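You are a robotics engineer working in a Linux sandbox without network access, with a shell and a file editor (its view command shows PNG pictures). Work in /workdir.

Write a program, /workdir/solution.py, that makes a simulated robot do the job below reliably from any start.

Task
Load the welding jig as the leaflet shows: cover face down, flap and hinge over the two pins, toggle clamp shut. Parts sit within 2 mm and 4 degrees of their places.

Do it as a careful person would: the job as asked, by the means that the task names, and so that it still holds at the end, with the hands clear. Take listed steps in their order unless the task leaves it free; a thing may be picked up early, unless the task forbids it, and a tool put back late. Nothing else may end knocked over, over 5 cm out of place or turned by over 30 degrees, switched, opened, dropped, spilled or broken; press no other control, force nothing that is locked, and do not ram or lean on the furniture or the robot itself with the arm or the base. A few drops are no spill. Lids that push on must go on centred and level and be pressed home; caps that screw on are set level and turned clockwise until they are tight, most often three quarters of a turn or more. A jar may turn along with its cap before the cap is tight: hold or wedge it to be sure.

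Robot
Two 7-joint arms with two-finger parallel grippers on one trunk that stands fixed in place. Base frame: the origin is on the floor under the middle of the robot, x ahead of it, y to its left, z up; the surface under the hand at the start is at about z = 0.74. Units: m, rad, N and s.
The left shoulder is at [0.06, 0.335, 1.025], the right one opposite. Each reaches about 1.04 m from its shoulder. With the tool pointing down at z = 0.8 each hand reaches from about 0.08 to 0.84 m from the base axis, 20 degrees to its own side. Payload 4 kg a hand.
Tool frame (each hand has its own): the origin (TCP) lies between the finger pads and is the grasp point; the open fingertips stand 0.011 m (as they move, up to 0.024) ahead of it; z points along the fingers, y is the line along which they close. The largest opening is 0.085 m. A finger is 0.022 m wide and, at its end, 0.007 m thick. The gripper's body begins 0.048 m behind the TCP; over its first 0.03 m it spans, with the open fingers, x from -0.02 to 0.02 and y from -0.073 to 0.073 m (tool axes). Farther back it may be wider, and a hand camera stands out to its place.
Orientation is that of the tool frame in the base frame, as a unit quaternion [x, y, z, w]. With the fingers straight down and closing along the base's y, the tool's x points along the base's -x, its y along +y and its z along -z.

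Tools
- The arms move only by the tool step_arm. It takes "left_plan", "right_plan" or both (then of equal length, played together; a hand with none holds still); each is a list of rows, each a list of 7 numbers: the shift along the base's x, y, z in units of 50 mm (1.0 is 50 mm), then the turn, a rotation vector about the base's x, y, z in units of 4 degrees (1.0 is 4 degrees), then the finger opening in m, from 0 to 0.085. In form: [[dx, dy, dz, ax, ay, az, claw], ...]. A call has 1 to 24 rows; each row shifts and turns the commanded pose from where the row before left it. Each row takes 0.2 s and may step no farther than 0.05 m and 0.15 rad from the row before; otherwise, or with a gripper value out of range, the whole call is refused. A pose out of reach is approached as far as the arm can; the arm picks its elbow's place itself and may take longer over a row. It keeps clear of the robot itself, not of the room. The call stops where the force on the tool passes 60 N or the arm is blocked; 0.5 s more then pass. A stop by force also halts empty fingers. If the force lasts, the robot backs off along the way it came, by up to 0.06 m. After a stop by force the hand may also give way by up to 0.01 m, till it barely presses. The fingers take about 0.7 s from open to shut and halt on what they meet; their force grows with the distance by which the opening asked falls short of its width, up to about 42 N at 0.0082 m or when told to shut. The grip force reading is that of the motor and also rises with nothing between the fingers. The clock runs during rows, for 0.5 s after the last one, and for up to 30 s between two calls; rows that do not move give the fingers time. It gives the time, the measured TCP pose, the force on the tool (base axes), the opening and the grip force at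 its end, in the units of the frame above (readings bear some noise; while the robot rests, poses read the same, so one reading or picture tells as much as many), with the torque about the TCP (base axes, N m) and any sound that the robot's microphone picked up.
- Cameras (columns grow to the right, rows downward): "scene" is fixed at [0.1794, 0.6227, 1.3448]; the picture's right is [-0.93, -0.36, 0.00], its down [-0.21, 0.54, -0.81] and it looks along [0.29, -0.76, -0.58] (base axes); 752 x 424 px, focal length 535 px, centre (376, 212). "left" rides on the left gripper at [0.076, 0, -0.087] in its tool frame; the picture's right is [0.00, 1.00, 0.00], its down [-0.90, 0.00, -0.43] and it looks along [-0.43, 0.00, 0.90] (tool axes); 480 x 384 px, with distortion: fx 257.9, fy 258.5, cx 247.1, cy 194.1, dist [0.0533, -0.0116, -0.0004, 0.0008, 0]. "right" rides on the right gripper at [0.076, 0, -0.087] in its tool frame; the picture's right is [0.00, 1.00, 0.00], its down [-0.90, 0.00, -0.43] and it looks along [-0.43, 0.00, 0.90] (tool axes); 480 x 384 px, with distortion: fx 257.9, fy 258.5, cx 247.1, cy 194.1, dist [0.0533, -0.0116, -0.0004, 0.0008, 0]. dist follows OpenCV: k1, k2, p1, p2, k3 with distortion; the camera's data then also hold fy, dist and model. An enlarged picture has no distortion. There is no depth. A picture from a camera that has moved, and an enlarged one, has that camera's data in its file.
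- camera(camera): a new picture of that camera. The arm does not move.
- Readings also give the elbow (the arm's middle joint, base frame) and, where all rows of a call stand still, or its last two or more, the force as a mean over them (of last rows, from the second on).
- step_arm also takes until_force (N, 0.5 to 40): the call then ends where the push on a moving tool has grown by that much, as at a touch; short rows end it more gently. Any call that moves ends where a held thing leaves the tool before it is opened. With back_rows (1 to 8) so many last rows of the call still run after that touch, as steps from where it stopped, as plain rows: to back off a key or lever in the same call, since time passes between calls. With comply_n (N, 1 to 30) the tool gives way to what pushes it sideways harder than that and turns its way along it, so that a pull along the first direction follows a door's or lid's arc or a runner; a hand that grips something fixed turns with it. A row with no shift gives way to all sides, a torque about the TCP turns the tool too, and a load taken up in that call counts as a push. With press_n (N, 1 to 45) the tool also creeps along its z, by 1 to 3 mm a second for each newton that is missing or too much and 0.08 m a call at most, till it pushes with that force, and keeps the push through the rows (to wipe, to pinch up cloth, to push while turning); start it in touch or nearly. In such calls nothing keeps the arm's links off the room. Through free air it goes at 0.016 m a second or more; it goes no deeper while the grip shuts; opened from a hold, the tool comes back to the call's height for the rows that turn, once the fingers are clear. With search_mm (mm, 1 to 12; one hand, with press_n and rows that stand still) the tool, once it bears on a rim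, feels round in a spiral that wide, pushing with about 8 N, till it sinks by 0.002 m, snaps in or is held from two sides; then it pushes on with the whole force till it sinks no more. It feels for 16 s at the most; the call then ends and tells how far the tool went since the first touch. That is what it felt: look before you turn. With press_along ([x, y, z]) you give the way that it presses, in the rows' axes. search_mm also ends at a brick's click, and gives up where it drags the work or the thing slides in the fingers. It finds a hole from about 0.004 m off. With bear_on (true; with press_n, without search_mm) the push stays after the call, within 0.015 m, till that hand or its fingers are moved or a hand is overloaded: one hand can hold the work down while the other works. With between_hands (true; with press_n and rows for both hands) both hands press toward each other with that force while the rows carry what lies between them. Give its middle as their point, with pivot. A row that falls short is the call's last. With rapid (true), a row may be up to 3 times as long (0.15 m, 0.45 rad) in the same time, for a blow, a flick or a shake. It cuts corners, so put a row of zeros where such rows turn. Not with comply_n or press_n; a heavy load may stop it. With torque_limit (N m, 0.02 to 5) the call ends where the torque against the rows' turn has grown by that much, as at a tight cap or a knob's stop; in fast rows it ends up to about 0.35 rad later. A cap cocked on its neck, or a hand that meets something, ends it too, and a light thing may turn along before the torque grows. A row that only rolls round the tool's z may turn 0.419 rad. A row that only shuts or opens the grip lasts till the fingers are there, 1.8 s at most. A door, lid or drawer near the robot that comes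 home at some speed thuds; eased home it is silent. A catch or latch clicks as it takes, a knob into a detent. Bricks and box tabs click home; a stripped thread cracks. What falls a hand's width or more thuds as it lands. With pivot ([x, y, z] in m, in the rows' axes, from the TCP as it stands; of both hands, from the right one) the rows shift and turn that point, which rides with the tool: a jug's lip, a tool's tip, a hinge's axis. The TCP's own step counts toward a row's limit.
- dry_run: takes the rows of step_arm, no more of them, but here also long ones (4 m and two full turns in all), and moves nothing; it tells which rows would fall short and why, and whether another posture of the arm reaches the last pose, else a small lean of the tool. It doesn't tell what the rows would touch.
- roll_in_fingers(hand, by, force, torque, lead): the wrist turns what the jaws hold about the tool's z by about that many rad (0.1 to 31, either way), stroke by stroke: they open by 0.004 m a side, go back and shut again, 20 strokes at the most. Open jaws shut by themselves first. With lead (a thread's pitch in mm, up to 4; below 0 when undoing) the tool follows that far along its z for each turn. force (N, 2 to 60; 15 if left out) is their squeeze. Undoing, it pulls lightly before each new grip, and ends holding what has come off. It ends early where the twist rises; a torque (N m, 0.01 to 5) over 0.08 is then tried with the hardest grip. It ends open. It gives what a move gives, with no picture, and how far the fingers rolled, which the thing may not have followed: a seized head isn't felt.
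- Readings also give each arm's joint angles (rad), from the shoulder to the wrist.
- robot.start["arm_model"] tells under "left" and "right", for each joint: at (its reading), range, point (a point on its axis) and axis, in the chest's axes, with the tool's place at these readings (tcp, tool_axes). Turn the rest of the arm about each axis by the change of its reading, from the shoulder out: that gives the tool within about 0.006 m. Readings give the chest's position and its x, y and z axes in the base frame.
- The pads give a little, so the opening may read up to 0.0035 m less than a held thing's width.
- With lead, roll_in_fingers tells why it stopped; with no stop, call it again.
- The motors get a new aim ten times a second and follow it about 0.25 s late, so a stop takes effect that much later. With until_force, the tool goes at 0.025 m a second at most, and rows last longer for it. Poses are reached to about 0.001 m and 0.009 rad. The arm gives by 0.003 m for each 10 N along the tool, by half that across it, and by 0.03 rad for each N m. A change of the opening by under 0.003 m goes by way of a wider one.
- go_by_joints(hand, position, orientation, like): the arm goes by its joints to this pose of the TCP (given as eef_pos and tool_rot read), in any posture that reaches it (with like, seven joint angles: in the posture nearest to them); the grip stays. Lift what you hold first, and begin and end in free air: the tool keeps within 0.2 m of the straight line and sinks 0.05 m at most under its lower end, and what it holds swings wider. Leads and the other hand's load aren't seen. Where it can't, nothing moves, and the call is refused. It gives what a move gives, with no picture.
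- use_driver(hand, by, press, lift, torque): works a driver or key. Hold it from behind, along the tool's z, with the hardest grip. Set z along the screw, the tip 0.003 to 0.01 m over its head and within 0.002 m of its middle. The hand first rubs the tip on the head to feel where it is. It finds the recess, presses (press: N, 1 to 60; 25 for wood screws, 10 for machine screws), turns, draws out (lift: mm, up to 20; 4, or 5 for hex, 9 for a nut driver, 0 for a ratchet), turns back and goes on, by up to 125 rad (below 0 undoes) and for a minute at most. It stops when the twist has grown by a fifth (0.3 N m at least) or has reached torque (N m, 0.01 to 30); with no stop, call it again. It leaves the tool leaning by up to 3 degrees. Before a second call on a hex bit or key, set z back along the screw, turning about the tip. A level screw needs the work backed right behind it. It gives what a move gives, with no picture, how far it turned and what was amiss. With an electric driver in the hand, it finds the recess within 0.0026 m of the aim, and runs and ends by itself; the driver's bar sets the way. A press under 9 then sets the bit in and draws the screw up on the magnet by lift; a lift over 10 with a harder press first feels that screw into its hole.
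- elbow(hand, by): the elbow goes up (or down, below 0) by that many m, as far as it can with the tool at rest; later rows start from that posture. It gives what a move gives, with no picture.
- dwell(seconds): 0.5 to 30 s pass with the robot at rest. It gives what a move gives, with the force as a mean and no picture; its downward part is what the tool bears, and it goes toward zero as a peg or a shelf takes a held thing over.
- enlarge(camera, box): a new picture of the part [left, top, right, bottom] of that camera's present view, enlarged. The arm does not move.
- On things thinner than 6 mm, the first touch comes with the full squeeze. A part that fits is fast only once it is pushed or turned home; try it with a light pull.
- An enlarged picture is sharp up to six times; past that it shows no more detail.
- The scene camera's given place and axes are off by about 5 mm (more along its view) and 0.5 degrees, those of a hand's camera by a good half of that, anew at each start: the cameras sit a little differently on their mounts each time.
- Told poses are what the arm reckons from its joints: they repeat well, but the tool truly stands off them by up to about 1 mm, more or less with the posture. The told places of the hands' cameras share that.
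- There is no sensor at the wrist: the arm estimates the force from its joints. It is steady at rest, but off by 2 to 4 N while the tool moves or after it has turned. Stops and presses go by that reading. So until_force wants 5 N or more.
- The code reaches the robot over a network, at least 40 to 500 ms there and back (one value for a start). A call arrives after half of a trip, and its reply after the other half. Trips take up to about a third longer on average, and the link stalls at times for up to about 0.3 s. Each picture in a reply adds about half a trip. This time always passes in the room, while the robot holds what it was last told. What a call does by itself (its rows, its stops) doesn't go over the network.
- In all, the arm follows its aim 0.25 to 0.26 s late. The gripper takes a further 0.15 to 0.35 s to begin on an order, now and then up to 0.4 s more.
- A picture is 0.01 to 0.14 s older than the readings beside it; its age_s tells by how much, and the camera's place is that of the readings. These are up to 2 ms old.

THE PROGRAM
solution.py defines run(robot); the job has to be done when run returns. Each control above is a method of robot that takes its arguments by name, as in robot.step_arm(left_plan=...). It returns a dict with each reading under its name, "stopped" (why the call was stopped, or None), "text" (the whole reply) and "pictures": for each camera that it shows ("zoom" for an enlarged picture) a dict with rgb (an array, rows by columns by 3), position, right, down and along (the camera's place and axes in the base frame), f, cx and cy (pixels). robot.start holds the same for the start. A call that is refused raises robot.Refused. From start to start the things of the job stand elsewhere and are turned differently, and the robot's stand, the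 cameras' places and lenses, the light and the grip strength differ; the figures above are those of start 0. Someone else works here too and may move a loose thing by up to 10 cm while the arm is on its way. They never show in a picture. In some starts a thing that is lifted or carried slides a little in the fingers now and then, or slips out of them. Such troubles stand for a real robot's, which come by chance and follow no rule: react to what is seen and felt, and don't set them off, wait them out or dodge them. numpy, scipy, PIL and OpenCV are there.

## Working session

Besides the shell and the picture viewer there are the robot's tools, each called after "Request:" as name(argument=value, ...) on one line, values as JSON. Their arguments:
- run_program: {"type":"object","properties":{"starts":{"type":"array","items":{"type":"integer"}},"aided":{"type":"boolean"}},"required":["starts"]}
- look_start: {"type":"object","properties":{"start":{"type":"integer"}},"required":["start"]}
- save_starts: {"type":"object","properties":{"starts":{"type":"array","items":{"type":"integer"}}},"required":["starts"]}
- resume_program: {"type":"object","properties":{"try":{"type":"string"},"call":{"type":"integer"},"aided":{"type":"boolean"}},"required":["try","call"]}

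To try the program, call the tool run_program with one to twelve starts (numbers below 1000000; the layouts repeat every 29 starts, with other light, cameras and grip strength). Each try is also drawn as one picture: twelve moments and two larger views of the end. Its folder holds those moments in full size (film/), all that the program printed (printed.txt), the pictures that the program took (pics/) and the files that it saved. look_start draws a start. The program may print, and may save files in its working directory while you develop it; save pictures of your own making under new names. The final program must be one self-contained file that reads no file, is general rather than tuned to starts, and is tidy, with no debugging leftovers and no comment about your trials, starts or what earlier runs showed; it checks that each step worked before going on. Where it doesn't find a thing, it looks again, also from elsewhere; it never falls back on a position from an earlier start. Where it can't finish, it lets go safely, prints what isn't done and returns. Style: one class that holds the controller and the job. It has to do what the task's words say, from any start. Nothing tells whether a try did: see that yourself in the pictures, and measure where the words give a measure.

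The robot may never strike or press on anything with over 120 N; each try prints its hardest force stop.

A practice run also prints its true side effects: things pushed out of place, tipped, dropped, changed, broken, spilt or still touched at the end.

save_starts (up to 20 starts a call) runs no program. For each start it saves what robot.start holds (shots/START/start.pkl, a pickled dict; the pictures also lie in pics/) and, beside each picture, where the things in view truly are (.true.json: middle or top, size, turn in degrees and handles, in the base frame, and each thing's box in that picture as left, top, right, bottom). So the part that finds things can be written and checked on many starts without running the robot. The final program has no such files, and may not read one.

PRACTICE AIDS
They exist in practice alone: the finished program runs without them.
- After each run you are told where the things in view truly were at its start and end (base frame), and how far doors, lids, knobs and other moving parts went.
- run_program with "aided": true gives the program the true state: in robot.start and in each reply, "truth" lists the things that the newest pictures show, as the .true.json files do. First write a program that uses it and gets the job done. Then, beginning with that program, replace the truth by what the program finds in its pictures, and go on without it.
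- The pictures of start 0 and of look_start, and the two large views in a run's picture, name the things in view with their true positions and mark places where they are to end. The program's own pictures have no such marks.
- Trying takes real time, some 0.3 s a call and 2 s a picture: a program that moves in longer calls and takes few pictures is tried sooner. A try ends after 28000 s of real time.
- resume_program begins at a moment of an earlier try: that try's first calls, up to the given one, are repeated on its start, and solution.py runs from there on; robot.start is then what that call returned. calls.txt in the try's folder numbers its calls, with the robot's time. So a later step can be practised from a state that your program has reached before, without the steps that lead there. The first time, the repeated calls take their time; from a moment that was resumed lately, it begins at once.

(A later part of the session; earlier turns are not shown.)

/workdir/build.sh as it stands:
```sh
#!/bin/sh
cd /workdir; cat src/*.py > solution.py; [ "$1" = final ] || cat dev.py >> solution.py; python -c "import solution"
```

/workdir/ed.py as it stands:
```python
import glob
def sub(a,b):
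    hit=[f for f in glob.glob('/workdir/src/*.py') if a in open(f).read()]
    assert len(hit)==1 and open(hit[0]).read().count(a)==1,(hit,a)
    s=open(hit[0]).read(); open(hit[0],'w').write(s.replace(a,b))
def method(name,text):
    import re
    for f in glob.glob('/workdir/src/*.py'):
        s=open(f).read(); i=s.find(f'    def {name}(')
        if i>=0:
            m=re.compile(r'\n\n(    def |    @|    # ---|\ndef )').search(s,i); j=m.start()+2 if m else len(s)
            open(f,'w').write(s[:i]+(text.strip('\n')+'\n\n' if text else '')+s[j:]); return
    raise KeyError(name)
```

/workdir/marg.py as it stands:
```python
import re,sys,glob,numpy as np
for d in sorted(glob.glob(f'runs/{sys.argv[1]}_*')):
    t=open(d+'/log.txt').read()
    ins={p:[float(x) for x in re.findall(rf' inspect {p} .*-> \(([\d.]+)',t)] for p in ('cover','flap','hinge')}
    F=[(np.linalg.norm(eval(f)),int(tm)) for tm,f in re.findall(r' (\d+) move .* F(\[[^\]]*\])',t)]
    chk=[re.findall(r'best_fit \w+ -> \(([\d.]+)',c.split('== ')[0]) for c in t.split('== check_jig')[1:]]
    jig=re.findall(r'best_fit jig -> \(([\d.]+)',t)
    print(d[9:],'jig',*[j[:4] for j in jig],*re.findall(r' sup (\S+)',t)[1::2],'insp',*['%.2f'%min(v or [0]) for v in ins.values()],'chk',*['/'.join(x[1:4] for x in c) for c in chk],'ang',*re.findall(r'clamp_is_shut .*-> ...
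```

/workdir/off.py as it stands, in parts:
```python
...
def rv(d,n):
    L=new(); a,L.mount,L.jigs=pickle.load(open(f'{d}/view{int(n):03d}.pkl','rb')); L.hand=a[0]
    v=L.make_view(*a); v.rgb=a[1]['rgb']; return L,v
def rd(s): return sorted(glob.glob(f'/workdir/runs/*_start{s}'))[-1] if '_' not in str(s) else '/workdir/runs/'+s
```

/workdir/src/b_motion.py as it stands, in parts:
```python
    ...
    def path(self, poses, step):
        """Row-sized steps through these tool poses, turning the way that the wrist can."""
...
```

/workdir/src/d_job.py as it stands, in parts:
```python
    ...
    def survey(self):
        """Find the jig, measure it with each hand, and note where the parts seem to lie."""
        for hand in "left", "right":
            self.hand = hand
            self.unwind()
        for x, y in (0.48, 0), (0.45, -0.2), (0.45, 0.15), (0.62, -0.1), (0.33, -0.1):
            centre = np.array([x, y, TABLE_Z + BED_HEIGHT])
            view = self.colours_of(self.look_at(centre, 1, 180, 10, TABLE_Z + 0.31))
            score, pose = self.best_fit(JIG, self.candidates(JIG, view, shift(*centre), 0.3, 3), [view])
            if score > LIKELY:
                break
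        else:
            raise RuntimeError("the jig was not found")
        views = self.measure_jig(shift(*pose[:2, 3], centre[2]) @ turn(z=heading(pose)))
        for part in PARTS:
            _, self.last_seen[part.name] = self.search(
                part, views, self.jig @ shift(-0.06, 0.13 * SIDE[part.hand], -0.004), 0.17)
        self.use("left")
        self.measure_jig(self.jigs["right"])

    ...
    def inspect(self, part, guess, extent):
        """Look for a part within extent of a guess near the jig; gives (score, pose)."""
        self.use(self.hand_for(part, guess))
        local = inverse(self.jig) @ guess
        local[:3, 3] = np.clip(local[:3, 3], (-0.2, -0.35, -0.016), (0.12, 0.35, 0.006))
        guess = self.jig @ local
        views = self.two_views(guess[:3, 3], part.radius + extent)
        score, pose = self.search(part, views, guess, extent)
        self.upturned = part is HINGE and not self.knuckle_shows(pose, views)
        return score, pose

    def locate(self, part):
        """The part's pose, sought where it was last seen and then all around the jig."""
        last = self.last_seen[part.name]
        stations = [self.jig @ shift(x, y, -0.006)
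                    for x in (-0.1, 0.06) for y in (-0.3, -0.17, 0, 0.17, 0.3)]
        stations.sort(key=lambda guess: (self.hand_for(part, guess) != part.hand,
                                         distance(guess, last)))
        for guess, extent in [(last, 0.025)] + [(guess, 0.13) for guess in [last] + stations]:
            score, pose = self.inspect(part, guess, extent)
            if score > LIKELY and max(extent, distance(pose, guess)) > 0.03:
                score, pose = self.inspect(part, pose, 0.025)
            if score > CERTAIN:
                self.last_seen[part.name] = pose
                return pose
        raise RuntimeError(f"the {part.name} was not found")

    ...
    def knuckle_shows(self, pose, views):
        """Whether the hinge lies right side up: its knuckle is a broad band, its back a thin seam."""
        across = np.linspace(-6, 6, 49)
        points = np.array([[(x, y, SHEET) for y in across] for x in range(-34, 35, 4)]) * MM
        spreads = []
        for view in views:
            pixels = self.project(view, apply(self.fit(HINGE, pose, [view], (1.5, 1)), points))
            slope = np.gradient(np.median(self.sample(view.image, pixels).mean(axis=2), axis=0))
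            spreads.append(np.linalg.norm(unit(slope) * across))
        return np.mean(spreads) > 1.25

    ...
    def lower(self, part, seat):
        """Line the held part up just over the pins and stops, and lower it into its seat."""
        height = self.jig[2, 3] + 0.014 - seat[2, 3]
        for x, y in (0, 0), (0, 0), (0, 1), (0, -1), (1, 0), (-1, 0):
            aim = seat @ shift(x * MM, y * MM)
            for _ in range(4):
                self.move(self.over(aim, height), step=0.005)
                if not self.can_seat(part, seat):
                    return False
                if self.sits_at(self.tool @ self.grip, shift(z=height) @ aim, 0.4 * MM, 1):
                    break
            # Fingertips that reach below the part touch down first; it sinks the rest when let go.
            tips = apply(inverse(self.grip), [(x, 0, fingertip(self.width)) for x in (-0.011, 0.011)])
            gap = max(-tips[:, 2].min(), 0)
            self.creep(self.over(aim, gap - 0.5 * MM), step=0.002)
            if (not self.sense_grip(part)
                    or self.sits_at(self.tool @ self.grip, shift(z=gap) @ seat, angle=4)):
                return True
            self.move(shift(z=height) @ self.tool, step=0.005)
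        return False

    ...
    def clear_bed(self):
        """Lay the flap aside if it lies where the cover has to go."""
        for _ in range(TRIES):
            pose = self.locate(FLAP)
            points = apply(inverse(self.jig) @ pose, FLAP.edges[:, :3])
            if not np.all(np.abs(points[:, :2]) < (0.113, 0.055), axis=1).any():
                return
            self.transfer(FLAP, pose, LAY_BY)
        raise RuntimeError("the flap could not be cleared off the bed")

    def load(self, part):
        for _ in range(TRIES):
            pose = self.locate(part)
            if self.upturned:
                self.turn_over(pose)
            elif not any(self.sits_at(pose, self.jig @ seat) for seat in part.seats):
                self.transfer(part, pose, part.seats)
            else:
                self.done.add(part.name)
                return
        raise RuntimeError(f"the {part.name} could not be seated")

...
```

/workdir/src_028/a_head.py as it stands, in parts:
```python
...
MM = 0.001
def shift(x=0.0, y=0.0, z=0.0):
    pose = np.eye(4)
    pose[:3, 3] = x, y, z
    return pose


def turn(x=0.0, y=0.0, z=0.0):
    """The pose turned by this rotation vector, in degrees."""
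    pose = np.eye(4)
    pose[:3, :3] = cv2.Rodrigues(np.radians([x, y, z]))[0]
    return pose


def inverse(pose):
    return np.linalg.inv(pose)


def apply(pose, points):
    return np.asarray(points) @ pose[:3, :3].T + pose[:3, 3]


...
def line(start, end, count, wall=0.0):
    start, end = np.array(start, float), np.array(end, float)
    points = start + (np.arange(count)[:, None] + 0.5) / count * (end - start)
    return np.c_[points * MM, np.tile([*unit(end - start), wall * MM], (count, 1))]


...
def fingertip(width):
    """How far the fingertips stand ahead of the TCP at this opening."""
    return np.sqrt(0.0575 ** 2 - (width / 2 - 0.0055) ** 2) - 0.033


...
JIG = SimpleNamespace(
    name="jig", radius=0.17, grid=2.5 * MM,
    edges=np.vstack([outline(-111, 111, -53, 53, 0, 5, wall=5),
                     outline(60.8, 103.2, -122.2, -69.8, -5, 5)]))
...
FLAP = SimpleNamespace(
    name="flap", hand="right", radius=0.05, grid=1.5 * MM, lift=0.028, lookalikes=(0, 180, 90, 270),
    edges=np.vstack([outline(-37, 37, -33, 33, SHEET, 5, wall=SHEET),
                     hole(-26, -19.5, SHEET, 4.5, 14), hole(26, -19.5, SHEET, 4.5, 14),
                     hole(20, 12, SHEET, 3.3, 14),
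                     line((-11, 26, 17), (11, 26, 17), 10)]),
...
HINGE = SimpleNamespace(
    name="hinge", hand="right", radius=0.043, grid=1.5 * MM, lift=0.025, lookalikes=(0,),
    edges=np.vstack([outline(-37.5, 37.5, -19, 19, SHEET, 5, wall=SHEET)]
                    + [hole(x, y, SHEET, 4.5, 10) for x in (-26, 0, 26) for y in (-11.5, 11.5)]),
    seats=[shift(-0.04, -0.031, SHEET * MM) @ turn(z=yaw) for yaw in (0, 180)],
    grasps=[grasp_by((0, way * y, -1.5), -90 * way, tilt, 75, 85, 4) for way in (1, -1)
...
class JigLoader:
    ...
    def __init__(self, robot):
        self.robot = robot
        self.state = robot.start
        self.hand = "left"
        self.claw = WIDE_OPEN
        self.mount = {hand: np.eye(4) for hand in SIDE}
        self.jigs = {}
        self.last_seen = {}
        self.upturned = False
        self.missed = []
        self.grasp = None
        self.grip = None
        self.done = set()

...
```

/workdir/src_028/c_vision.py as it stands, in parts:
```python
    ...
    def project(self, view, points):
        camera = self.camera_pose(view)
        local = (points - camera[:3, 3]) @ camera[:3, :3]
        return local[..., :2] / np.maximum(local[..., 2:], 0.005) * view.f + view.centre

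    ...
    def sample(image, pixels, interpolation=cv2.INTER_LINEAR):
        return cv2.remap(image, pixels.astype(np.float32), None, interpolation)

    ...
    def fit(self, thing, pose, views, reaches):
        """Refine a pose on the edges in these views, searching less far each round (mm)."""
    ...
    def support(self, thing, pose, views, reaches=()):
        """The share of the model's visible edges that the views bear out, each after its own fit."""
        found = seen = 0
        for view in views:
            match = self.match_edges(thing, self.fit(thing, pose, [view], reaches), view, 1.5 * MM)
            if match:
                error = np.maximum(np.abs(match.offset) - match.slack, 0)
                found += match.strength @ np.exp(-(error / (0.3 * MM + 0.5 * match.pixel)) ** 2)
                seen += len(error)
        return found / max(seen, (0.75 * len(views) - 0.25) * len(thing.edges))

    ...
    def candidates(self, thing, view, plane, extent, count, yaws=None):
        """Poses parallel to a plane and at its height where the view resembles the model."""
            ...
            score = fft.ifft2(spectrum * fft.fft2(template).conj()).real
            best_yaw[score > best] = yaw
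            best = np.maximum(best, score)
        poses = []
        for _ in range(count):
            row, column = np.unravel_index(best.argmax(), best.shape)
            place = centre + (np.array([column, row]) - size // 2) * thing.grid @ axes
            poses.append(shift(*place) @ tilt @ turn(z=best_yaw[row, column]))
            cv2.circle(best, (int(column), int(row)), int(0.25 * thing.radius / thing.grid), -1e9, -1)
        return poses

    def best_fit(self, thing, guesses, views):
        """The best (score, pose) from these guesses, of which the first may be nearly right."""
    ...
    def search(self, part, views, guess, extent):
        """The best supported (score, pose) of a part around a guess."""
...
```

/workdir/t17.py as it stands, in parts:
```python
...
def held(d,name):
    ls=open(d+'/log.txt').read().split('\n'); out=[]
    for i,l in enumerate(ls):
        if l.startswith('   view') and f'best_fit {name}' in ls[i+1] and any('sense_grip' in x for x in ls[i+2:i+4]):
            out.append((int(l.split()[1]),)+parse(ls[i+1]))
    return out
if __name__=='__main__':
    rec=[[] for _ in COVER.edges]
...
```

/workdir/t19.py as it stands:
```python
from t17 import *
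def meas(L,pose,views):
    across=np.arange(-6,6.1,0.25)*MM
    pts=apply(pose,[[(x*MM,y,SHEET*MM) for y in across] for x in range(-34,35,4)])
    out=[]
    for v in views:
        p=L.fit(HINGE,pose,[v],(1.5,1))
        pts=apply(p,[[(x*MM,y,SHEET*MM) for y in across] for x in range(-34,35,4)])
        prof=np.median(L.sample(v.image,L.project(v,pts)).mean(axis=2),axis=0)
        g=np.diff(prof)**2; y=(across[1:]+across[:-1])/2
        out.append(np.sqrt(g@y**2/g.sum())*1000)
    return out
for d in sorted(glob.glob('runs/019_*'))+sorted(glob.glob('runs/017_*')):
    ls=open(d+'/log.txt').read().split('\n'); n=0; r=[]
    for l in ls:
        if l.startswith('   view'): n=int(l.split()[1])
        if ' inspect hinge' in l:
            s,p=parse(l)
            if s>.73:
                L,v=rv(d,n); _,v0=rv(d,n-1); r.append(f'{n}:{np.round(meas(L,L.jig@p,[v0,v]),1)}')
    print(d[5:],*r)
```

```bash
cd /workdir && python - <<'E'
from ed import *
sub('''        score, pose = self.search(part, views, guess, extent)
        self.upturned = part is HINGE and not self.knuckle_shows(pose, views)
        return score, pose
''','''        return *self.search(part, views, guess, extent), views
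''')
sub("gives (score, pose).","gives (score, pose, views).")
sub("        self.upturned = False\n","")
sub("score, pose = self.inspect(part, guess, extent)","score, pose, views = self.inspect(part, guess, extent)")
sub("score, pose = self.inspect(part, pose, 0.025)","score, pose, views = self.inspect(part, pose, 0.025)")
sub('''                self.last_seen[part.name] = pose
                return pose
''','''                self.last_seen[part.name] = pose
                return pose, views
''')
sub("The part's pose, sought where","The part's pose and views of it, sought where")
sub("pose = self.locate(FLAP)","pose, _ = self.locate(FLAP)")
sub('''            pose = self.locate(part)
            if self.upturned:''','''            pose, views = self.locate(part)
            if part is HINGE and not self.knuckle_shows(pose, views):''')
sub("The share of the model's visible edges that the views bear out, each after its own fit.","The share of a model's visible edges that the views bear out, each after its own fit.")
sub("""            cv2.circle(best, (int(column), int(row)), int(0.25 * thing.radius / thing.grid), -1e9, -1)""","""            cv2.circle(best, (int(column), int(row)), int(thing.radius / thing.grid / 4), -1e9, -1)""")
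sub("""            score, pose = self.best_fit(JIG, self.candidates(JIG, view, shift(*centre), 0.3, 3), [view])""","""            guesses = self.candidates(JIG, view, shift(*centre), 0.3, 3)
            score, pose = self.best_fit(JIG, guesses, [view])""")
sub("Whether the hinge lies right side up: its knuckle is a broad band, its back a thin seam.","Whether the hinge shows the broad band of its knuckle, not the thin seam of its back.")
sub("""            tips = apply(inverse(self.grip), [(x, 0, fingertip(self.width)) for x in (-0.011, 0.011)])
            gap = max(-tips[:, 2].min(), 0)""","""            tips = [(x, 0, fingertip(self.width)) for x in (-0.011, 0.011)]
            gap = max(-apply(inverse(self.grip), tips)[:, 2].min(), 0)""")
E
sed -i "s#sorted(glob.glob('runs/019_\*'))+sorted(glob.glob('runs/017_\*'))#sorted(glob.glob(f'runs/{sys.argv[1]}_*'))#; s/r.append(f'{n}:{np.round(meas(L,L.jig@p,\[v0,v\]),1)}')/r.append(f'{np.mean(meas(L,L.jig@p,[v0,v])):.2f}')/; s/print(d\[5:\],\*r)/print(*r,end=' | ')/" t19.py; python t19.py '02[78]'; python - <<'E'
import json,numpy as np
c=json.load(open('/workdir/start0/pics/000_scene.json')); 
for u,v in (526,190),(440,423):
    r=np.array(c['along'])+np.array(c['right'])*(u-c['cx'])/c['f']+np.array(c['down'])*(v-c['cy'])/c['f']; p=np.array(c['position']); print(p+r*(0.74-p[2])/r[2]-(0.431,-0.01,0))
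E
```

```text
1.75 1.79 | 1.70 1.73 | 1.71 1.66 | 1.91 1.93 1.96 | 1.84 1.84 | 1.71 1.56 | 1.88 1.94 | 1.64 3.01 1.50 1.57 | 1.85 1.91 | 1.84 1.91 | 1.75 1.82 | 1.69 1.77 | 1.62 1.68 | 1.91 1.85 | 1.86 2.00 | 1.73 1.82 | 1.57 2.35 1.51 | 1.75 1.74 1.71 1.73 | 1.68 1.74 | 1.69 1.84 | 1.69 1.71 | 1.63 1.51 | 1.82 2.04 | 1.85 1.92 | [-0.20699368 -0.33622038  0.74      ]
[-0.18560637  0.24073228  0.74      ]
```

```bash
cd /workdir && cat > t23.py <<'E'
from t17 import *
def P(s):
    m=re.match(r'J?(v?)<\[([^\]]*)\] h(\S+) \[([^\]]*)\]>',s); p=shift(*np.array(m[2].split(),float)*MM)@turn(z=float(m[3]))@turn(*np.array(m[4].split(),float))
    return p@turn(y=-180) if m[1] else p
RX=r'J?v?<[^>]*>'
def carries(pat):
    for d in sorted(glob.glob(pat)):
        ls=open(d+'/log.txt').read().split('\n')
        for i,l in enumerate(ls):
            if ' route ' in l:
                name=ls[i-1].split()[2]; grip=inverse(P(re.findall(RX,ls[i-1])[-1]))
                st=[x for x in ls[:i] if ' move ' in x][-1]
                yield d,name,grip,P(re.findall(RX,st)[-1]),[P(x) for x in re.findall(RX,l.split('->')[1])]
def base():
    L,v=rv(rd(1012),1); L.jigs=rv(rd(1012),12)[0].jigs; L.hand='right'
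    xs=np.arange(200,-300,-.8); ys=np.arange(250,-350,-.8)
    pts=apply(L.jig,np.dstack([*np.meshgrid(xs,ys,indexing='ij'),np.full((len(xs),len(ys)),-16)])*MM)
    im=L.sample(np.ascontiguousarray(v.rgb[:,:,::-1]),L.project(v,pts))
    for x in range(-250,200,50): cv2.putText(im,str(x),(2,px((x*MM,0))[1]+4),0,.4,(255,255,255)); cv2.line(im,(40,px((x*MM,0))[1]),(60,px((x*MM,0))[1]),(255,255,255))
    for y in range(-300,250,50): cv2.putText(im,str(y),(px((0,y*MM))[0]-14,12),0,.4,(255,255,255))
    return L,im
def px(p): return int((250-p[1]*1000)/.8),int((200-p[0]*1000)/.8)
if __name__=='__main__':
    L,im=base()
    for d,name,grip,st,rt in carries('runs/0[12][6789]_*'):
        if name!='cover':
            pts=[px((p@grip)[:3,3]) for p in L.path([st]+rt,.01)]
            cv2.polylines(im,[np.array(pts)],False,(0,255,0) if name=='flap' else (255,128,0)); cv2.circle(im,pts[0],3,(0,0,255),-1)
    cv2.imwrite('v/a.png',im)
E
python t23.py
```

```text
(no output)
```

View /workdir/v/a.png

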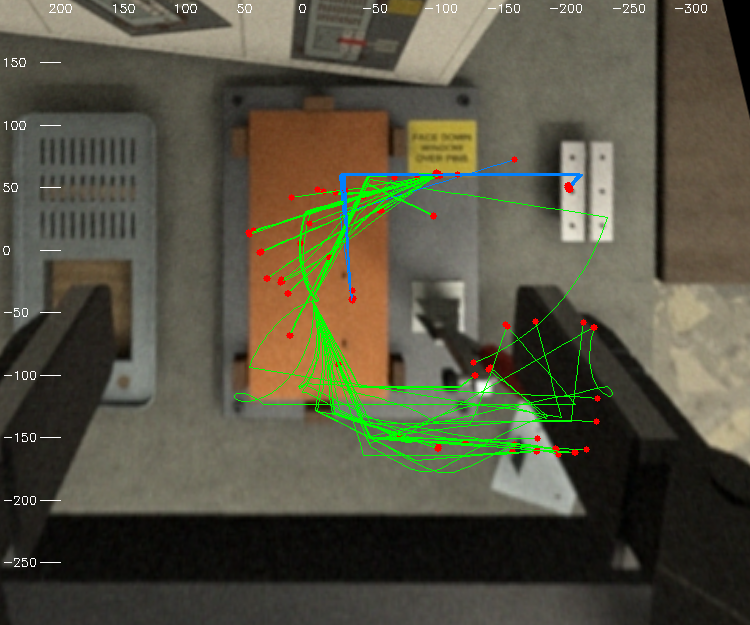

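```bash
cd /workdir && ./build.sh && cp -r src src_031 && rm -rf runs/016_*/view*.pkl runs/02[3456]_*/view*.pkl
```

```text
(no output)
```

Request:
run_program(starts=[1013,1014,1015,1016,1017,1018,1019,1020,1021,1022,1023,1024])

```text
start 1013: the program ran to its end; ended at 281 s after 148 calls; force stops 0; side effects: none; picture: runs/031_start1013/film.png
truly, at the start (base frame, m): pressed cover middle [0.431, 0.165, 0.764], turned 90.0 degrees; tabbed flap middle [0.279, -0.079, 0.755], turned -177.0 degrees; flat hinge middle [0.481, -0.215, 0.759], turned -90.0 degrees; leaflet middle [0.701, 0.039, 0.873], turned -98.0 degrees; toggle clamp middle [0.391, -0.115, 0.829], turned to 95.0 degrees (shut 0.0, open 95.0); water tube middle [0.513, -0.415, 0.783], turned -90.0 degrees; copper shank middle [0.589, -0.415, 0.783], turned -90.0 degrees; electrode cap middle [0.501, -0.505, 0.752], turned -90.0 degrees
truly, at the end (base frame, m): pressed cover middle [0.432, -0.009, 0.76], turned 90.0 degrees; tabbed flap middle [0.391, -0.009, 0.764], turned -90.0 degrees; flat hinge middle [0.391, -0.041, 0.76], turned -90.0 degrees; water tube middle [0.513, -0.415, 0.783], turned -90.0 degrees; electrode cap middle [0.501, -0.505, 0.752], turned -90.0 degrees; copper shank middle [0.589, -0.415, 0.783], turned -90.0 degrees; red work t-shirt middle [0.43, 0.659, 0.784], its own corners (two of the hem, then the upper outer ends) [[0.419, 0.729, 0.741], [0.423, 0.518, 0.749], [0.369, 0.606, 0.741], [0.38, 0.644, 0.741]], the middle of its top edge [0.358, 0.589, 0.741], 13% lying open; toggle clamp middle [0.391, -0.051, 0.797], turned to 0.1 degrees (shut 0.0, open 95.0)
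truly, parts that move: toggle clamp turns from 0 (shut) to 95 (open) degrees: 95 at the start, 0.1 to 95 on the way, 0.1 at the end
The jig is loaded and clamped.
t281 cpu28 transfers [1, 1, 1] inspects 7 stops 1 lost 0 unreach 0

start 1014: the program ran to its end; ended at 354 s after 173 calls; force stops 0; side effects: none; picture: runs/031_start1014/film.png
truly, at the start (base frame, m): pressed cover middle [0.431, 0.165, 0.764], turned 90.0 degrees; tabbed flap middle [0.448, 0.035, 0.764], turned -55.0 degrees; flat hinge middle [0.481, -0.215, 0.759], turned -90.0 degrees; toggle clamp middle [0.391, -0.115, 0.829], turned to 95.0 degrees (shut 0.0, open 95.0); leaflet middle [0.707, -0.029, 0.873], turned -79.0 degrees; water tube middle [0.513, -0.415, 0.783], turned -90.0 degrees; copper shank middle [0.589, -0.415, 0.783], turned -90.0 degrees; electrode cap middle [0.501, -0.505, 0.752], turned -90.0 degrees
truly, at the end (base frame, m): pressed cover middle [0.432, -0.01, 0.76], turned 90.0 degrees; tabbed flap middle [0.392, -0.01, 0.764], turned -90.0 degrees; flat hinge middle [0.391, -0.041, 0.76], turned -90.0 degrees; water tube middle [0.513, -0.415, 0.783], turned -90.0 degrees; electrode cap middle [0.501, -0.505, 0.752], turned -90.0 degrees; copper shank middle [0.589, -0.415, 0.783], turned -90.0 degrees; red work t-shirt middle [0.431, 0.659, 0.784], its own corners (two of the hem, then the upper outer ends) [[0.419, 0.728, 0.741], [0.423, 0.518, 0.749], [0.37, 0.605, 0.741], [0.38, 0.644, 0.741]], the middle of its top edge [0.358, 0.589, 0.741], 13% lying open; toggle clamp middle [0.391, -0.051, 0.797], turned to 0.1 degrees (shut 0.0, open 95.0)
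truly, parts that move: toggle clamp turns from 0 (shut) to 95 (open) degrees: 95 at the start, 0.1 to 95 on the way, 0.1 at the end
The jig is loaded and clamped.
t354 cpu15 transfers [1, 2, 1] inspects 8 stops 0 lost 0 unreach 0

start 1015: the program ran to its end; ended at 341 s after 160 calls; force stops 0; side effects: none; picture: runs/031_start1015/film.png
truly, at the start (base frame, m): pressed cover middle [0.431, 0.165, 0.764], turned 90.0 degrees; tabbed flap middle [0.479, -0.014, 0.764], turned -167.0 degrees; flat hinge middle [0.481, -0.215, 0.759], turned -90.0 degrees; toggle clamp middle [0.391, -0.115, 0.829], turned to 95.0 degrees (shut 0.0, open 95.0); leaflet middle [0.737, -0.046, 0.873], turned -86.0 degrees; water tube middle [0.513, -0.415, 0.783], turned -90.0 degrees; copper shank middle [0.589, -0.415, 0.783], turned -90.0 degrees
truly, at the end (base frame, m): pressed cover middle [0.432, -0.01, 0.76], turned 90.0 degrees; tabbed flap middle [0.391, -0.009, 0.764], turned -90.0 degrees; flat hinge middle [0.391, -0.041, 0.76], turned -89.0 degrees; water tube middle [0.513, -0.415, 0.783], turned -90.0 degrees; electrode cap middle [0.501, -0.505, 0.752], turned -90.0 degrees; copper shank middle [0.589, -0.415, 0.783], turned -90.0 degrees; red work t-shirt middle [0.43, 0.659, 0.784], its own corners (two of the hem, then the upper outer ends) [[0.419, 0.729, 0.741], [0.423, 0.518, 0.749], [0.369, 0.606, 0.741], [0.38, 0.644, 0.741]], the middle of its top edge [0.358, 0.589, 0.741], 13% lying open; toggle clamp middle [0.391, -0.051, 0.797], turned to 0.1 degrees (shut 0.0, open 95.0)
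truly, parts that move: toggle clamp turns from 0 (shut) to 95 (open) degrees: 95 at the start, 0.1 to 95 on the way, 0.1 at the end
The jig is loaded and clamped.
t341 cpu14 transfers [1, 2, 1] inspects 9 stops 0 lost 0 unreach 0

start 1016: the program ran to its end; ended at 321 s after 167 calls; force stops 0; side effects: none; picture: runs/031_start1016/film.png
truly, at the start (base frame, m): pressed cover middle [0.431, 0.165, 0.764], turned 90.0 degrees; tabbed flap middle [0.376, -0.227, 0.763], turned 7.0 degrees; flat hinge middle [0.481, -0.215, 0.759], turned -90.0 degrees; leaflet middle [0.719, 0.104, 0.873], turned -73.0 degrees; toggle clamp middle [0.391, -0.115, 0.829], turned to 95.0 degrees (shut 0.0, open 95.0); water tube middle [0.513, -0.415, 0.783], turned -90.0 degrees; copper shank middle [0.589, -0.415, 0.783], turned -90.0 degrees; electrode cap middle [0.501, -0.505, 0.752], turned -90.0 degrees
truly, at the end (base frame, m): pressed cover middle [0.431, -0.009, 0.76], turned 90.0 degrees; tabbed flap middle [0.391, -0.009, 0.764], turned -90.0 degrees; flat hinge middle [0.391, -0.041, 0.76], turned -90.0 degrees; water tube middle [0.513, -0.415, 0.783], turned -90.0 degrees; electrode cap middle [0.501, -0.505, 0.752], turned -90.0 degrees; copper shank middle [0.589, -0.415, 0.783], turned -90.0 degrees; red work t-shirt middle [0.43, 0.659, 0.784], its own corners (two of the hem, then the upper outer ends) [[0.419, 0.729, 0.741], [0.423, 0.518, 0.749], [0.369, 0.606, 0.741], [0.38, 0.644, 0.741]], the middle of its top edge [0.358, 0.589, 0.741], 13% lying open; toggle clamp middle [0.391, -0.051, 0.797], turned to 0.1 degrees (shut 0.0, open 95.0)
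truly, parts that move: toggle clamp turns from 0 (shut) to 95 (open) degrees: 95 at the start, 0.1 to 95 on the way, 0.1 at the end
The jig is loaded and clamped.
t321 cpu25 transfers [1, 2, 1] inspects 9 stops 0 lost 0 unreach 2

start 1017: the program ran to its end; ended at 390 s after 198 calls; force stops 0; side effects: none; picture: runs/031_start1017/film.png
truly, at the start (base frame, m): pressed cover middle [0.431, 0.165, 0.764], turned 90.0 degrees; tabbed flap middle [0.342, -0.141, 0.759], turned 125.0 degrees; flat hinge middle [0.481, -0.215, 0.759], turned -90.0 degrees; toggle clamp middle [0.391, -0.115, 0.829], turned to 95.0 degrees (shut 0.0, open 95.0); water tube middle [0.513, -0.415, 0.783], turned -90.0 degrees; copper shank middle [0.589, -0.415, 0.783], turned -90.0 degrees; electrode cap middle [0.501, -0.505, 0.752], turned -90.0 degrees; leaflet middle [0.717, -0.043, 0.873], turned -91.0 degrees
truly, at the end (base frame, m): pressed cover middle [0.431, -0.01, 0.76], turned 90.0 degrees; tabbed flap middle [0.391, -0.009, 0.764], turned -90.0 degrees; flat hinge middle [0.391, -0.041, 0.76], turned -90.0 degrees; water tube middle [0.513, -0.415, 0.783], turned -90.0 degrees; electrode cap middle [0.501, -0.505, 0.752], turned -90.0 degrees; copper shank middle [0.589, -0.415, 0.783], turned -90.0 degrees; toggle clamp middle [0.391, -0.051, 0.797], turned to 0.1 degrees (shut 0.0, open 95.0)
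truly, parts that move: toggle clamp turns from 0 (shut) to 95 (open) degrees: 95 at the start, 0.1 to 95 on the way, 0.1 at the end
Trouble: the right arm did not get where it was sent
Trouble: the right arm did not get where it was sent
The jig is loaded and clamped.
t390 cpu25 transfers [1, 3, 1] inspects 9 stops 1 lost 0 unreach 6

start 1018: the program ran to its end; ended at 302 s after 172 calls; force stops 0; side effects: none; picture: runs/031_start1018/film.png
truly, at the start (base frame, m): pressed cover middle [0.481, 0.115, 0.764], turned 90.0 degrees; tabbed flap middle [0.444, -0.038, 0.764], turned 178.0 degrees; flat hinge middle [0.531, -0.265, 0.759], turned -90.0 degrees; toggle clamp middle [0.441, -0.165, 0.829], turned to 95.0 degrees (shut 0.0, open 95.0); water tube middle [0.563, -0.465, 0.783], turned -90.0 degrees; copper shank middle [0.639, -0.465, 0.783], turned -90.0 degrees; electrode cap middle [0.551, -0.555, 0.752], turned -90.0 degrees; leaflet middle [0.765, 0.062, 0.873], turned -107.0 degrees
truly, at the end (base frame, m): pressed cover middle [0.481, -0.06, 0.76], turned 90.0 degrees; tabbed flap middle [0.441, -0.06, 0.764], turned -90.0 degrees; flat hinge middle [0.441, -0.091, 0.76], turned -90.0 degrees; water tube middle [0.563, -0.465, 0.783], turned -90.0 degrees; red work t-shirt middle [0.48, 0.609, 0.784], its own corners (two of the hem, then the upper outer ends) [[0.469, 0.679, 0.741], [0.473, 0.468, 0.749], [0.419, 0.556, 0.741], [0.43, 0.594, 0.741]], the middle of its top edge [0.408, 0.539, 0.741], 13% lying open; electrode cap middle [0.551, -0.555, 0.752], turned -90.0 degrees; copper shank middle [0.639, -0.465, 0.783], turned -90.0 degrees; toggle clamp middle [0.441, -0.101, 0.797], turned to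 0.1 degrees (shut 0.0, open 95.0)
truly, parts that move: toggle clamp turns from 0 (shut) to 95 (open) degrees: 95 at the start, 0.1 to 95 on the way, 0.1 at the end
The jig is loaded and clamped.
t302 cpu14 transfers [1, 2, 1] inspects 8 stops 0 lost 0 unreach 0

start 1019: the program ran to its end; ended at 243 s after 137 calls; force stops 0; side effects: none; picture: runs/031_start1019/film.png
truly, at the start (base frame, m): pressed cover middle [0.481, 0.215, 0.764], turned 90.0 degrees; tabbed flap middle [0.343, -0.186, 0.748], turned 1.0 degrees; flat hinge middle [0.531, -0.165, 0.759], turned -90.0 degrees; toggle clamp middle [0.441, -0.065, 0.829], turned to 95.0 degrees (shut 0.0, open 95.0); water tube middle [0.563, -0.365, 0.783], turned -90.0 degrees; copper shank middle [0.639, -0.365, 0.783], turned -90.0 degrees; electrode cap middle [0.551, -0.455, 0.752], turned -90.0 degrees; leaflet middle [0.788, 0.105, 0.873], turned -94.0 degrees
truly, at the end (base frame, m): pressed cover middle [0.482, 0.041, 0.76], turned 90.0 degrees; tabbed flap middle [0.441, 0.041, 0.764], turned -90.0 degrees; flat hinge middle [0.441, 0.009, 0.76], turned -90.0 degrees; water tube middle [0.563, -0.365, 0.783], turned -90.0 degrees; electrode cap middle [0.551, -0.455, 0.752], turned -90.0 degrees; copper shank middle [0.639, -0.365, 0.783], turned -90.0 degrees
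truly, parts that move: toggle clamp turns from 0 (shut) to 95 (open) degrees: 95 at the start, 0.1 to 95 on the way, 0.1 at the end
The jig is loaded and clamped.
t243 cpu15 transfers [1, 1, 1] inspects 7 stops 0 lost 0 unreach 0

start 1020: the program ran to its end; ended at 296 s after 149 calls; force stops 0; side effects: none; picture: runs/031_start1020/film.png
truly, at the start (base frame, m): pressed cover middle [0.481, 0.165, 0.764], turned 90.0 degrees; tabbed flap middle [0.38, -0.143, 0.759], turned -98.0 degrees; flat hinge middle [0.531, -0.215, 0.759], turned -90.0 degrees; toggle clamp middle [0.441, -0.115, 0.829], turned to 95.0 degrees (shut 0.0, open 95.0); water tube middle [0.563, -0.415, 0.783], turned -90.0 degrees; leaflet middle [0.758, -0.002, 0.873], turned -96.0 degrees; copper shank middle [0.639, -0.415, 0.783], turned -90.0 degrees
truly, at the end (base frame, m): pressed cover middle [0.482, -0.01, 0.76], turned 90.0 degrees; tabbed flap middle [0.441, -0.009, 0.764], turned -90.0 degrees; flat hinge middle [0.442, -0.041, 0.76], turned -90.0 degrees; water tube middle [0.563, -0.415, 0.783], turned -90.0 degrees; electrode cap middle [0.551, -0.505, 0.752], turned -90.0 degrees; red work t-shirt middle [0.48, 0.659, 0.784], its own corners (two of the hem, then the upper outer ends) [[0.469, 0.729, 0.741], [0.473, 0.518, 0.749], [0.419, 0.606, 0.741], [0.43, 0.644, 0.741]], the middle of its top edge [0.408, 0.589, 0.741], 13% lying open; copper shank middle [0.639, -0.415, 0.783], turned -90.0 degrees
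truly, parts that move: toggle clamp turns from 0 (shut) to 95 (open) degrees: 95 at the start, 0.1 to 95 on the way, 0.1 at the end
The jig is loaded and clamped.
t296 cpu21 transfers [1, 1, 1] inspects 7 stops 0 lost 0 unreach 0

start 1021: the program ran to its end; ended at 277 s after 151 calls; force stops 0; side effects: none; picture: runs/031_start1021/film.png
truly, at the start (base frame, m): pressed cover middle [0.481, 0.165, 0.764], turned 90.0 degrees; tabbed flap middle [0.422, -0.184, 0.761], turned 84.0 degrees; flat hinge middle [0.531, -0.215, 0.759], turned -90.0 degrees; toggle clamp middle [0.441, -0.115, 0.829], turned to 95.0 degrees (shut 0.0, open 95.0); water tube middle [0.563, -0.415, 0.783], turned -90.0 degrees; copper shank middle [0.639, -0.415, 0.783], turned -90.0 degrees; electrode cap middle [0.551, -0.505, 0.752], turned -90.0 degrees; leaflet middle [0.749, -0.017, 0.873], turned -82.0 degrees
truly, at the end (base frame, m): pressed cover middle [0.481, -0.009, 0.76], turned 90.0 degrees; tabbed flap middle [0.442, -0.009, 0.764], turned -90.0 degrees; flat hinge middle [0.441, -0.041, 0.76], turned -90.0 degrees; water tube middle [0.563, -0.415, 0.783], turned -90.0 degrees; electrode cap middle [0.551, -0.505, 0.752], turned -90.0 degrees; red work t-shirt middle [0.48, 0.659, 0.784], its own corners (two of the hem, then the upper outer ends) [[0.469, 0.729, 0.741], [0.473, 0.518, 0.749], [0.419, 0.606, 0.741], [0.43, 0.644, 0.741]], the middle of its top edge [0.408, 0.589, 0.741], 13% lying open; copper shank middle [0.639, -0.415, 0.783], turned -90.0 degrees
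truly, parts that move: toggle clamp turns from 0 (shut) to 95 (open) degrees: 95 at the start, 0.1 to 95 on the way, 0.1 at the end
The jig is loaded and clamped.
t277 cpu29 transfers [1, 1, 1] inspects 7 stops 0 lost 0 unreach 0

start 1022: the program ran to its end; ended at 283 s after 142 calls; force stops 0; side effects: none; picture: runs/031_start1022/film.png
truly, at the start (base frame, m): pressed cover middle [0.431, 0.165, 0.764], turned 90.0 degrees; tabbed flap middle [0.276, -0.172, 0.748], turned 96.0 degrees; flat hinge middle [0.481, -0.215, 0.759], turned -90.0 degrees; leaflet middle [0.679, 0.01, 0.873], turned -84.0 degrees; toggle clamp middle [0.391, -0.115, 0.829], turned to 95.0 degrees (shut 0.0, open 95.0); water tube middle [0.513, -0.415, 0.783], turned -90.0 degrees; copper shank middle [0.589, -0.415, 0.783], turned -90.0 degrees; electrode cap middle [0.501, -0.505, 0.752], turned -90.0 degrees
truly, at the end (base frame, m): pressed cover middle [0.432, -0.01, 0.76], turned 90.0 degrees; tabbed flap middle [0.391, -0.01, 0.764], turned -90.0 degrees; flat hinge middle [0.391, -0.041, 0.76], turned -90.0 degrees; water tube middle [0.513, -0.415, 0.783], turned -90.0 degrees; electrode cap middle [0.501, -0.505, 0.752], turned -90.0 degrees; copper shank middle [0.589, -0.415, 0.783], turned -90.0 degrees; toggle clamp middle [0.391, -0.051, 0.797], turned to 0.1 degrees (shut 0.0, open 95.0)
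truly, parts that move: toggle clamp turns from 0 (shut) to 95 (open) degrees: 95 at the start, 0.1 to 95 on the way, 0.1 at the end
The jig is loaded and clamped.
t283 cpu23 transfers [1, 1, 1] inspects 7 stops 0 lost 0 unreach 0

start 1023: the program ran to its end; ended at 290 s after 164 calls; force stops 0; side effects: none; picture: runs/031_start1023/film.png
truly, at the start (base frame, m): pressed cover middle [0.431, 0.165, 0.764], turned 90.0 degrees; tabbed flap middle [0.472, 0.007, 0.764], turned -133.0 degrees; flat hinge middle [0.481, -0.215, 0.759], turned -90.0 degrees; toggle clamp middle [0.391, -0.115, 0.829], turned to 95.0 degrees (shut 0.0, open 95.0); water tube middle [0.513, -0.415, 0.783], turned -90.0 degrees; copper shank middle [0.589, -0.415, 0.783], turned -90.0 degrees; leaflet middle [0.748, 0.033, 0.873], turned -100.0 degrees; electrode cap middle [0.501, -0.505, 0.752], turned -90.0 degrees
truly, at the end (base frame, m): pressed cover middle [0.432, -0.01, 0.76], turned 90.0 degrees; tabbed flap middle [0.391, -0.009, 0.764], turned -90.0 degrees; flat hinge middle [0.391, -0.041, 0.76], turned -90.0 degrees; water tube middle [0.513, -0.415, 0.783], turned -90.0 degrees; electrode cap middle [0.501, -0.505, 0.752], turned -90.0 degrees; copper shank middle [0.589, -0.415, 0.783], turned -90.0 degrees; toggle clamp middle [0.391, -0.051, 0.797], turned to 0.1 degrees (shut 0.0, open 95.0)
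truly, parts that move: toggle clamp turns from 0 (shut) to 95 (open) degrees: 95 at the start, 0.1 to 95 on the way, 0.1 at the end
The jig is loaded and clamped.
t290 cpu13 transfers [1, 2, 1] inspects 9 stops 0 lost 0 unreach 0

start 1024: the program ran to its end; ended at 257 s after 143 calls; force stops 0; side effects: none; picture: runs/031_start1024/film.png
truly, at the start (base frame, m): pressed cover middle [0.431, 0.115, 0.764], turned 90.0 degrees; tabbed flap middle [0.292, -0.24, 0.756], turned -41.0 degrees; flat hinge middle [0.481, -0.265, 0.759], turned -90.0 degrees; toggle clamp middle [0.391, -0.165, 0.829], turned to 95.0 degrees (shut 0.0, open 95.0); water tube middle [0.513, -0.465, 0.783], turned -90.0 degrees; copper shank middle [0.589, -0.465, 0.783], turned -90.0 degrees; electrode cap middle [0.501, -0.555, 0.752], turned -90.0 degrees; leaflet middle [0.678, 0.006, 0.873], turned -95.0 degrees
truly, at the end (base frame, m): pressed cover middle [0.431, -0.06, 0.76], turned 90.0 degrees; tabbed flap middle [0.391, -0.059, 0.764], turned -90.0 degrees; flat hinge middle [0.391, -0.091, 0.76], turned -90.0 degrees; water tube middle [0.513, -0.465, 0.783], turned -90.0 degrees; red work t-shirt middle [0.43, 0.609, 0.784], its own corners (two of the hem, then the upper outer ends) [[0.419, 0.679, 0.741], [0.423, 0.468, 0.749], [0.369, 0.556, 0.741], [0.38, 0.594, 0.741]], the middle of its top edge [0.358, 0.539, 0.741], 13% lying open; copper shank middle [0.589, -0.465, 0.783], turned -90.0 degrees; electrode cap middle [0.501, -0.555, 0.752], turned -90.0 degrees; toggle clamp middle [0.391, -0.101, 0.797], turned to 0.1 degrees (shut 0.0, open 95.0)
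truly, parts that move: toggle clamp turns from 0 (shut) to 95 (open) degrees: 95 at the start, 0.1 to 95 on the way, 0.1 at the end
The jig is loaded and clamped.
t257 cpu13 transfers [1, 1, 1] inspects 7 stops 0 lost 0 unreach 0
```

```bash
cd /workdir && python marg.py 031; cat runs/031_*/log.txt | grep -o " E[0-9.]* q[-0-9.]*" | awk '{e=substr($1,2); q=substr($2,2); if(m==""||e<m)m=e; if(q+0>a)a=q+0; if(q+0<b)b=q+0} END{print "min elbow",m,"q7",b,a}'
```

```text
start1013 jig 0.93 0.89 0.90 insp 0.87 0.90 0.96 chk .87/.81/.90 .81/.74/.73 ang False True F 7@86 ff 37
start1014 jig 0.86 0.83 0.82 insp 0.91 0.91 0.93 chk .93/.73/.88 .87/.73/.73 ang False True F 7@41 ff 20
start1015 jig 0.95 0.93 0.92 insp 0.87 0.90 0.96 chk .87/.72/.93 .82/.67/.75 ang False True F 7@81 ff 25
start1016 jig 0.96 0.93 0.93 insp 0.92 0.89 0.95 chk .88/.80/.89 .82/.75/.70 ang False True F 6@82 ff 22
start1017 jig 0.93 0.90 0.90 insp 0.88 0.85 0.96 chk .86/.72/.93/.87/.75/.94 .81/.66/.75 ang False False True F 12@82 ff 42
start1018 jig 0.88 0.81 0.81 insp 0.86 0.88 0.96 chk .86/.85/.93 .81/.78/.73 ang False True F 6@71 ff 21
start1019 jig 0.96 0.95 0.92 insp 0.89 0.87 0.94 chk .90/.81/.92 .86/.74/.72 ang False True F 8@34 ff 24
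start1020 jig 0.95 0.93 0.91 insp 0.87 0.88 0.96 chk .84/.73/.94 .82/.71/.78 ang False True F 8@10 ff 38
start1021 jig 0.95 0.92 0.93 insp 0.90 0.89 0.96 chk .86/.72/.90 .82/.70/.71 ang False True F 6@33 ff 33
start1022 jig 0.96 0.94 0.95 insp 0.92 0.86 0.94 chk .89/.79/.88 .85/.73/.71 ang False True F 8@185 ff 36
start1023 jig 0.91 0.89 0.89 insp 0.90 0.87 0.93 chk .90/.76/.88 .83/.71/.70 ang False True F 9@12 ff 31
start1024 jig 0.97 0.95 0.94 insp 0.93 0.88 0.94 chk .93/.77/.83 .87/.72/.68 ang False True F 8@79 ff 36
min elbow 0.98 q7 -3.1 2.5
```

```bash
cd /workdir && ls && grep -n -B8 -A3 UNREACH runs/031_start1016/log.txt | cut -c1-260 | head -60
```

```text
b1.py
b2.py
b3.py
b4.py
br.sh
build.sh
collect.py
dev.py
drop.sh
ed.py
lg.sh
lib.py
m1.py
m2.py
m29.npy
marg.py
meas.py
mkres.py
mont.py
off.py
old
pics
runs
shots
solution.py
src
src_016
src_017
src_019
src_027
src_028
src_031
start0
sv.py
t1.py
t10.py
t11.py
t12.py
t13.py
t14.py
t15.py
t16.py
t17.py
t18.py
t19.py
t2.py
t20.py
t21.py
t22.py
t23.py
t3.py
t4.py
t5.py
t6.py
t7.py
t8.py
t9.py
v
136-   view 30
137-170 best_fit flap -> (0.9664, J<[ -57.9 -216.3   40.5] h97.3 [23.4 -2.9]>)
138-170 sense_grip flap -> True v<[-9.8 25.8 30. ] h179.9 [ 0.5 21. ]> w0.0013
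139-    171 move Jv<[ -68.3 -229.1   78.9] h-82.8 [-22.6  23.6]> -> True err [ 0.   0.2 -0.2] [ 0. -0. -0.] E1.35 q1.8 F[-1.9, 1.5, -0.4] w0.0013   
140-   view 31
141-171 best_fit flap -> (0.9809, J<[ -57.8 -216.1   41.5] h97.3 [23.9 -2.9]>)
142-171 sense_grip flap -> True v<[-9.9 26.  29.6] h179.9 [ 0.9 21.1]> w0.0013
143-171 route arr Jv<[-49.9  26.   57.6] h179.9 [ 0.9 21.1]> -> (Jv<[-150.  -100.    57.6] h179.9 [ 0.9 21.1]>, Jv<[-150.   -20.    57.6] h179.9 [ 0.9 21.1]>, Jv<[-49.9  26.   57.6] h179.9 [ 0.9 21.1]>)
144:    174 move Jv<[-150.   -20.    57.6] h179.9 [ 0.9 21.1]> Jv<[-49.9  26.   57.6] h179.9 [ 0.9 21.1]> -> False err [ -60.4 -189.    11. ] [11.4  3.5 46.8] E1.38 q1.9 F[-2.0, 0.6, -1.0] w0.0013   UNREACH 2, -0.4531, 1.376] right hand out of reach, approache
145-   view 32
146-174 best_fit flap -> (0.9511, J<[ -88.6 -168.7   35.3] h47.3 [12.8 -1.5]>)
147-174 sense_grip flap -> True v<[-9.7 26.5 28.4] h179.9 [ 2.2 20.9]> w0.0013
148-174 == set_down 
149:    177 move Jv<[-110.1 -163.1    8.3] h-132.9 [-10.5  22.3]> -> False err [ 2.1  0.7 40.6] [-0.2  0.7  0.7] E1.19 q2.0 F[0.4, 1.7, 0.1] w0.0013   UNREACH 42, -0.5831, 1.19] right hand out of reach, approached as far as the arm can: row 8 (row 8: joint 4 a
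150-    179 move  -> True E1.19 q2.0 F[0.1, 2.3, 0.8] w0.0099   
151-    180 move Jv<[-110.4 -170.3   67.2] h-132.3 [-10.9  21.7]> -> True err [-0.2  0.4  0.5] [-0.  -0.2 -0.2] E1.21 q2.1 F[0.4, 1.1, -0.1] w0.0099   
152-    182 move Jv<[-119.8 -201.8  140.1] h-132.3 [-10.9  21.7]> Jv<[-119.8 -201.8  160. ] h-132.3 [-10.9  21.7]> -> True err [ 0.1 -0.8 -0.6] [ 0.  -0.1 -0. ] E1.22 q2.4 F[0.2, 2.0, 1.7] w0.0099   
```

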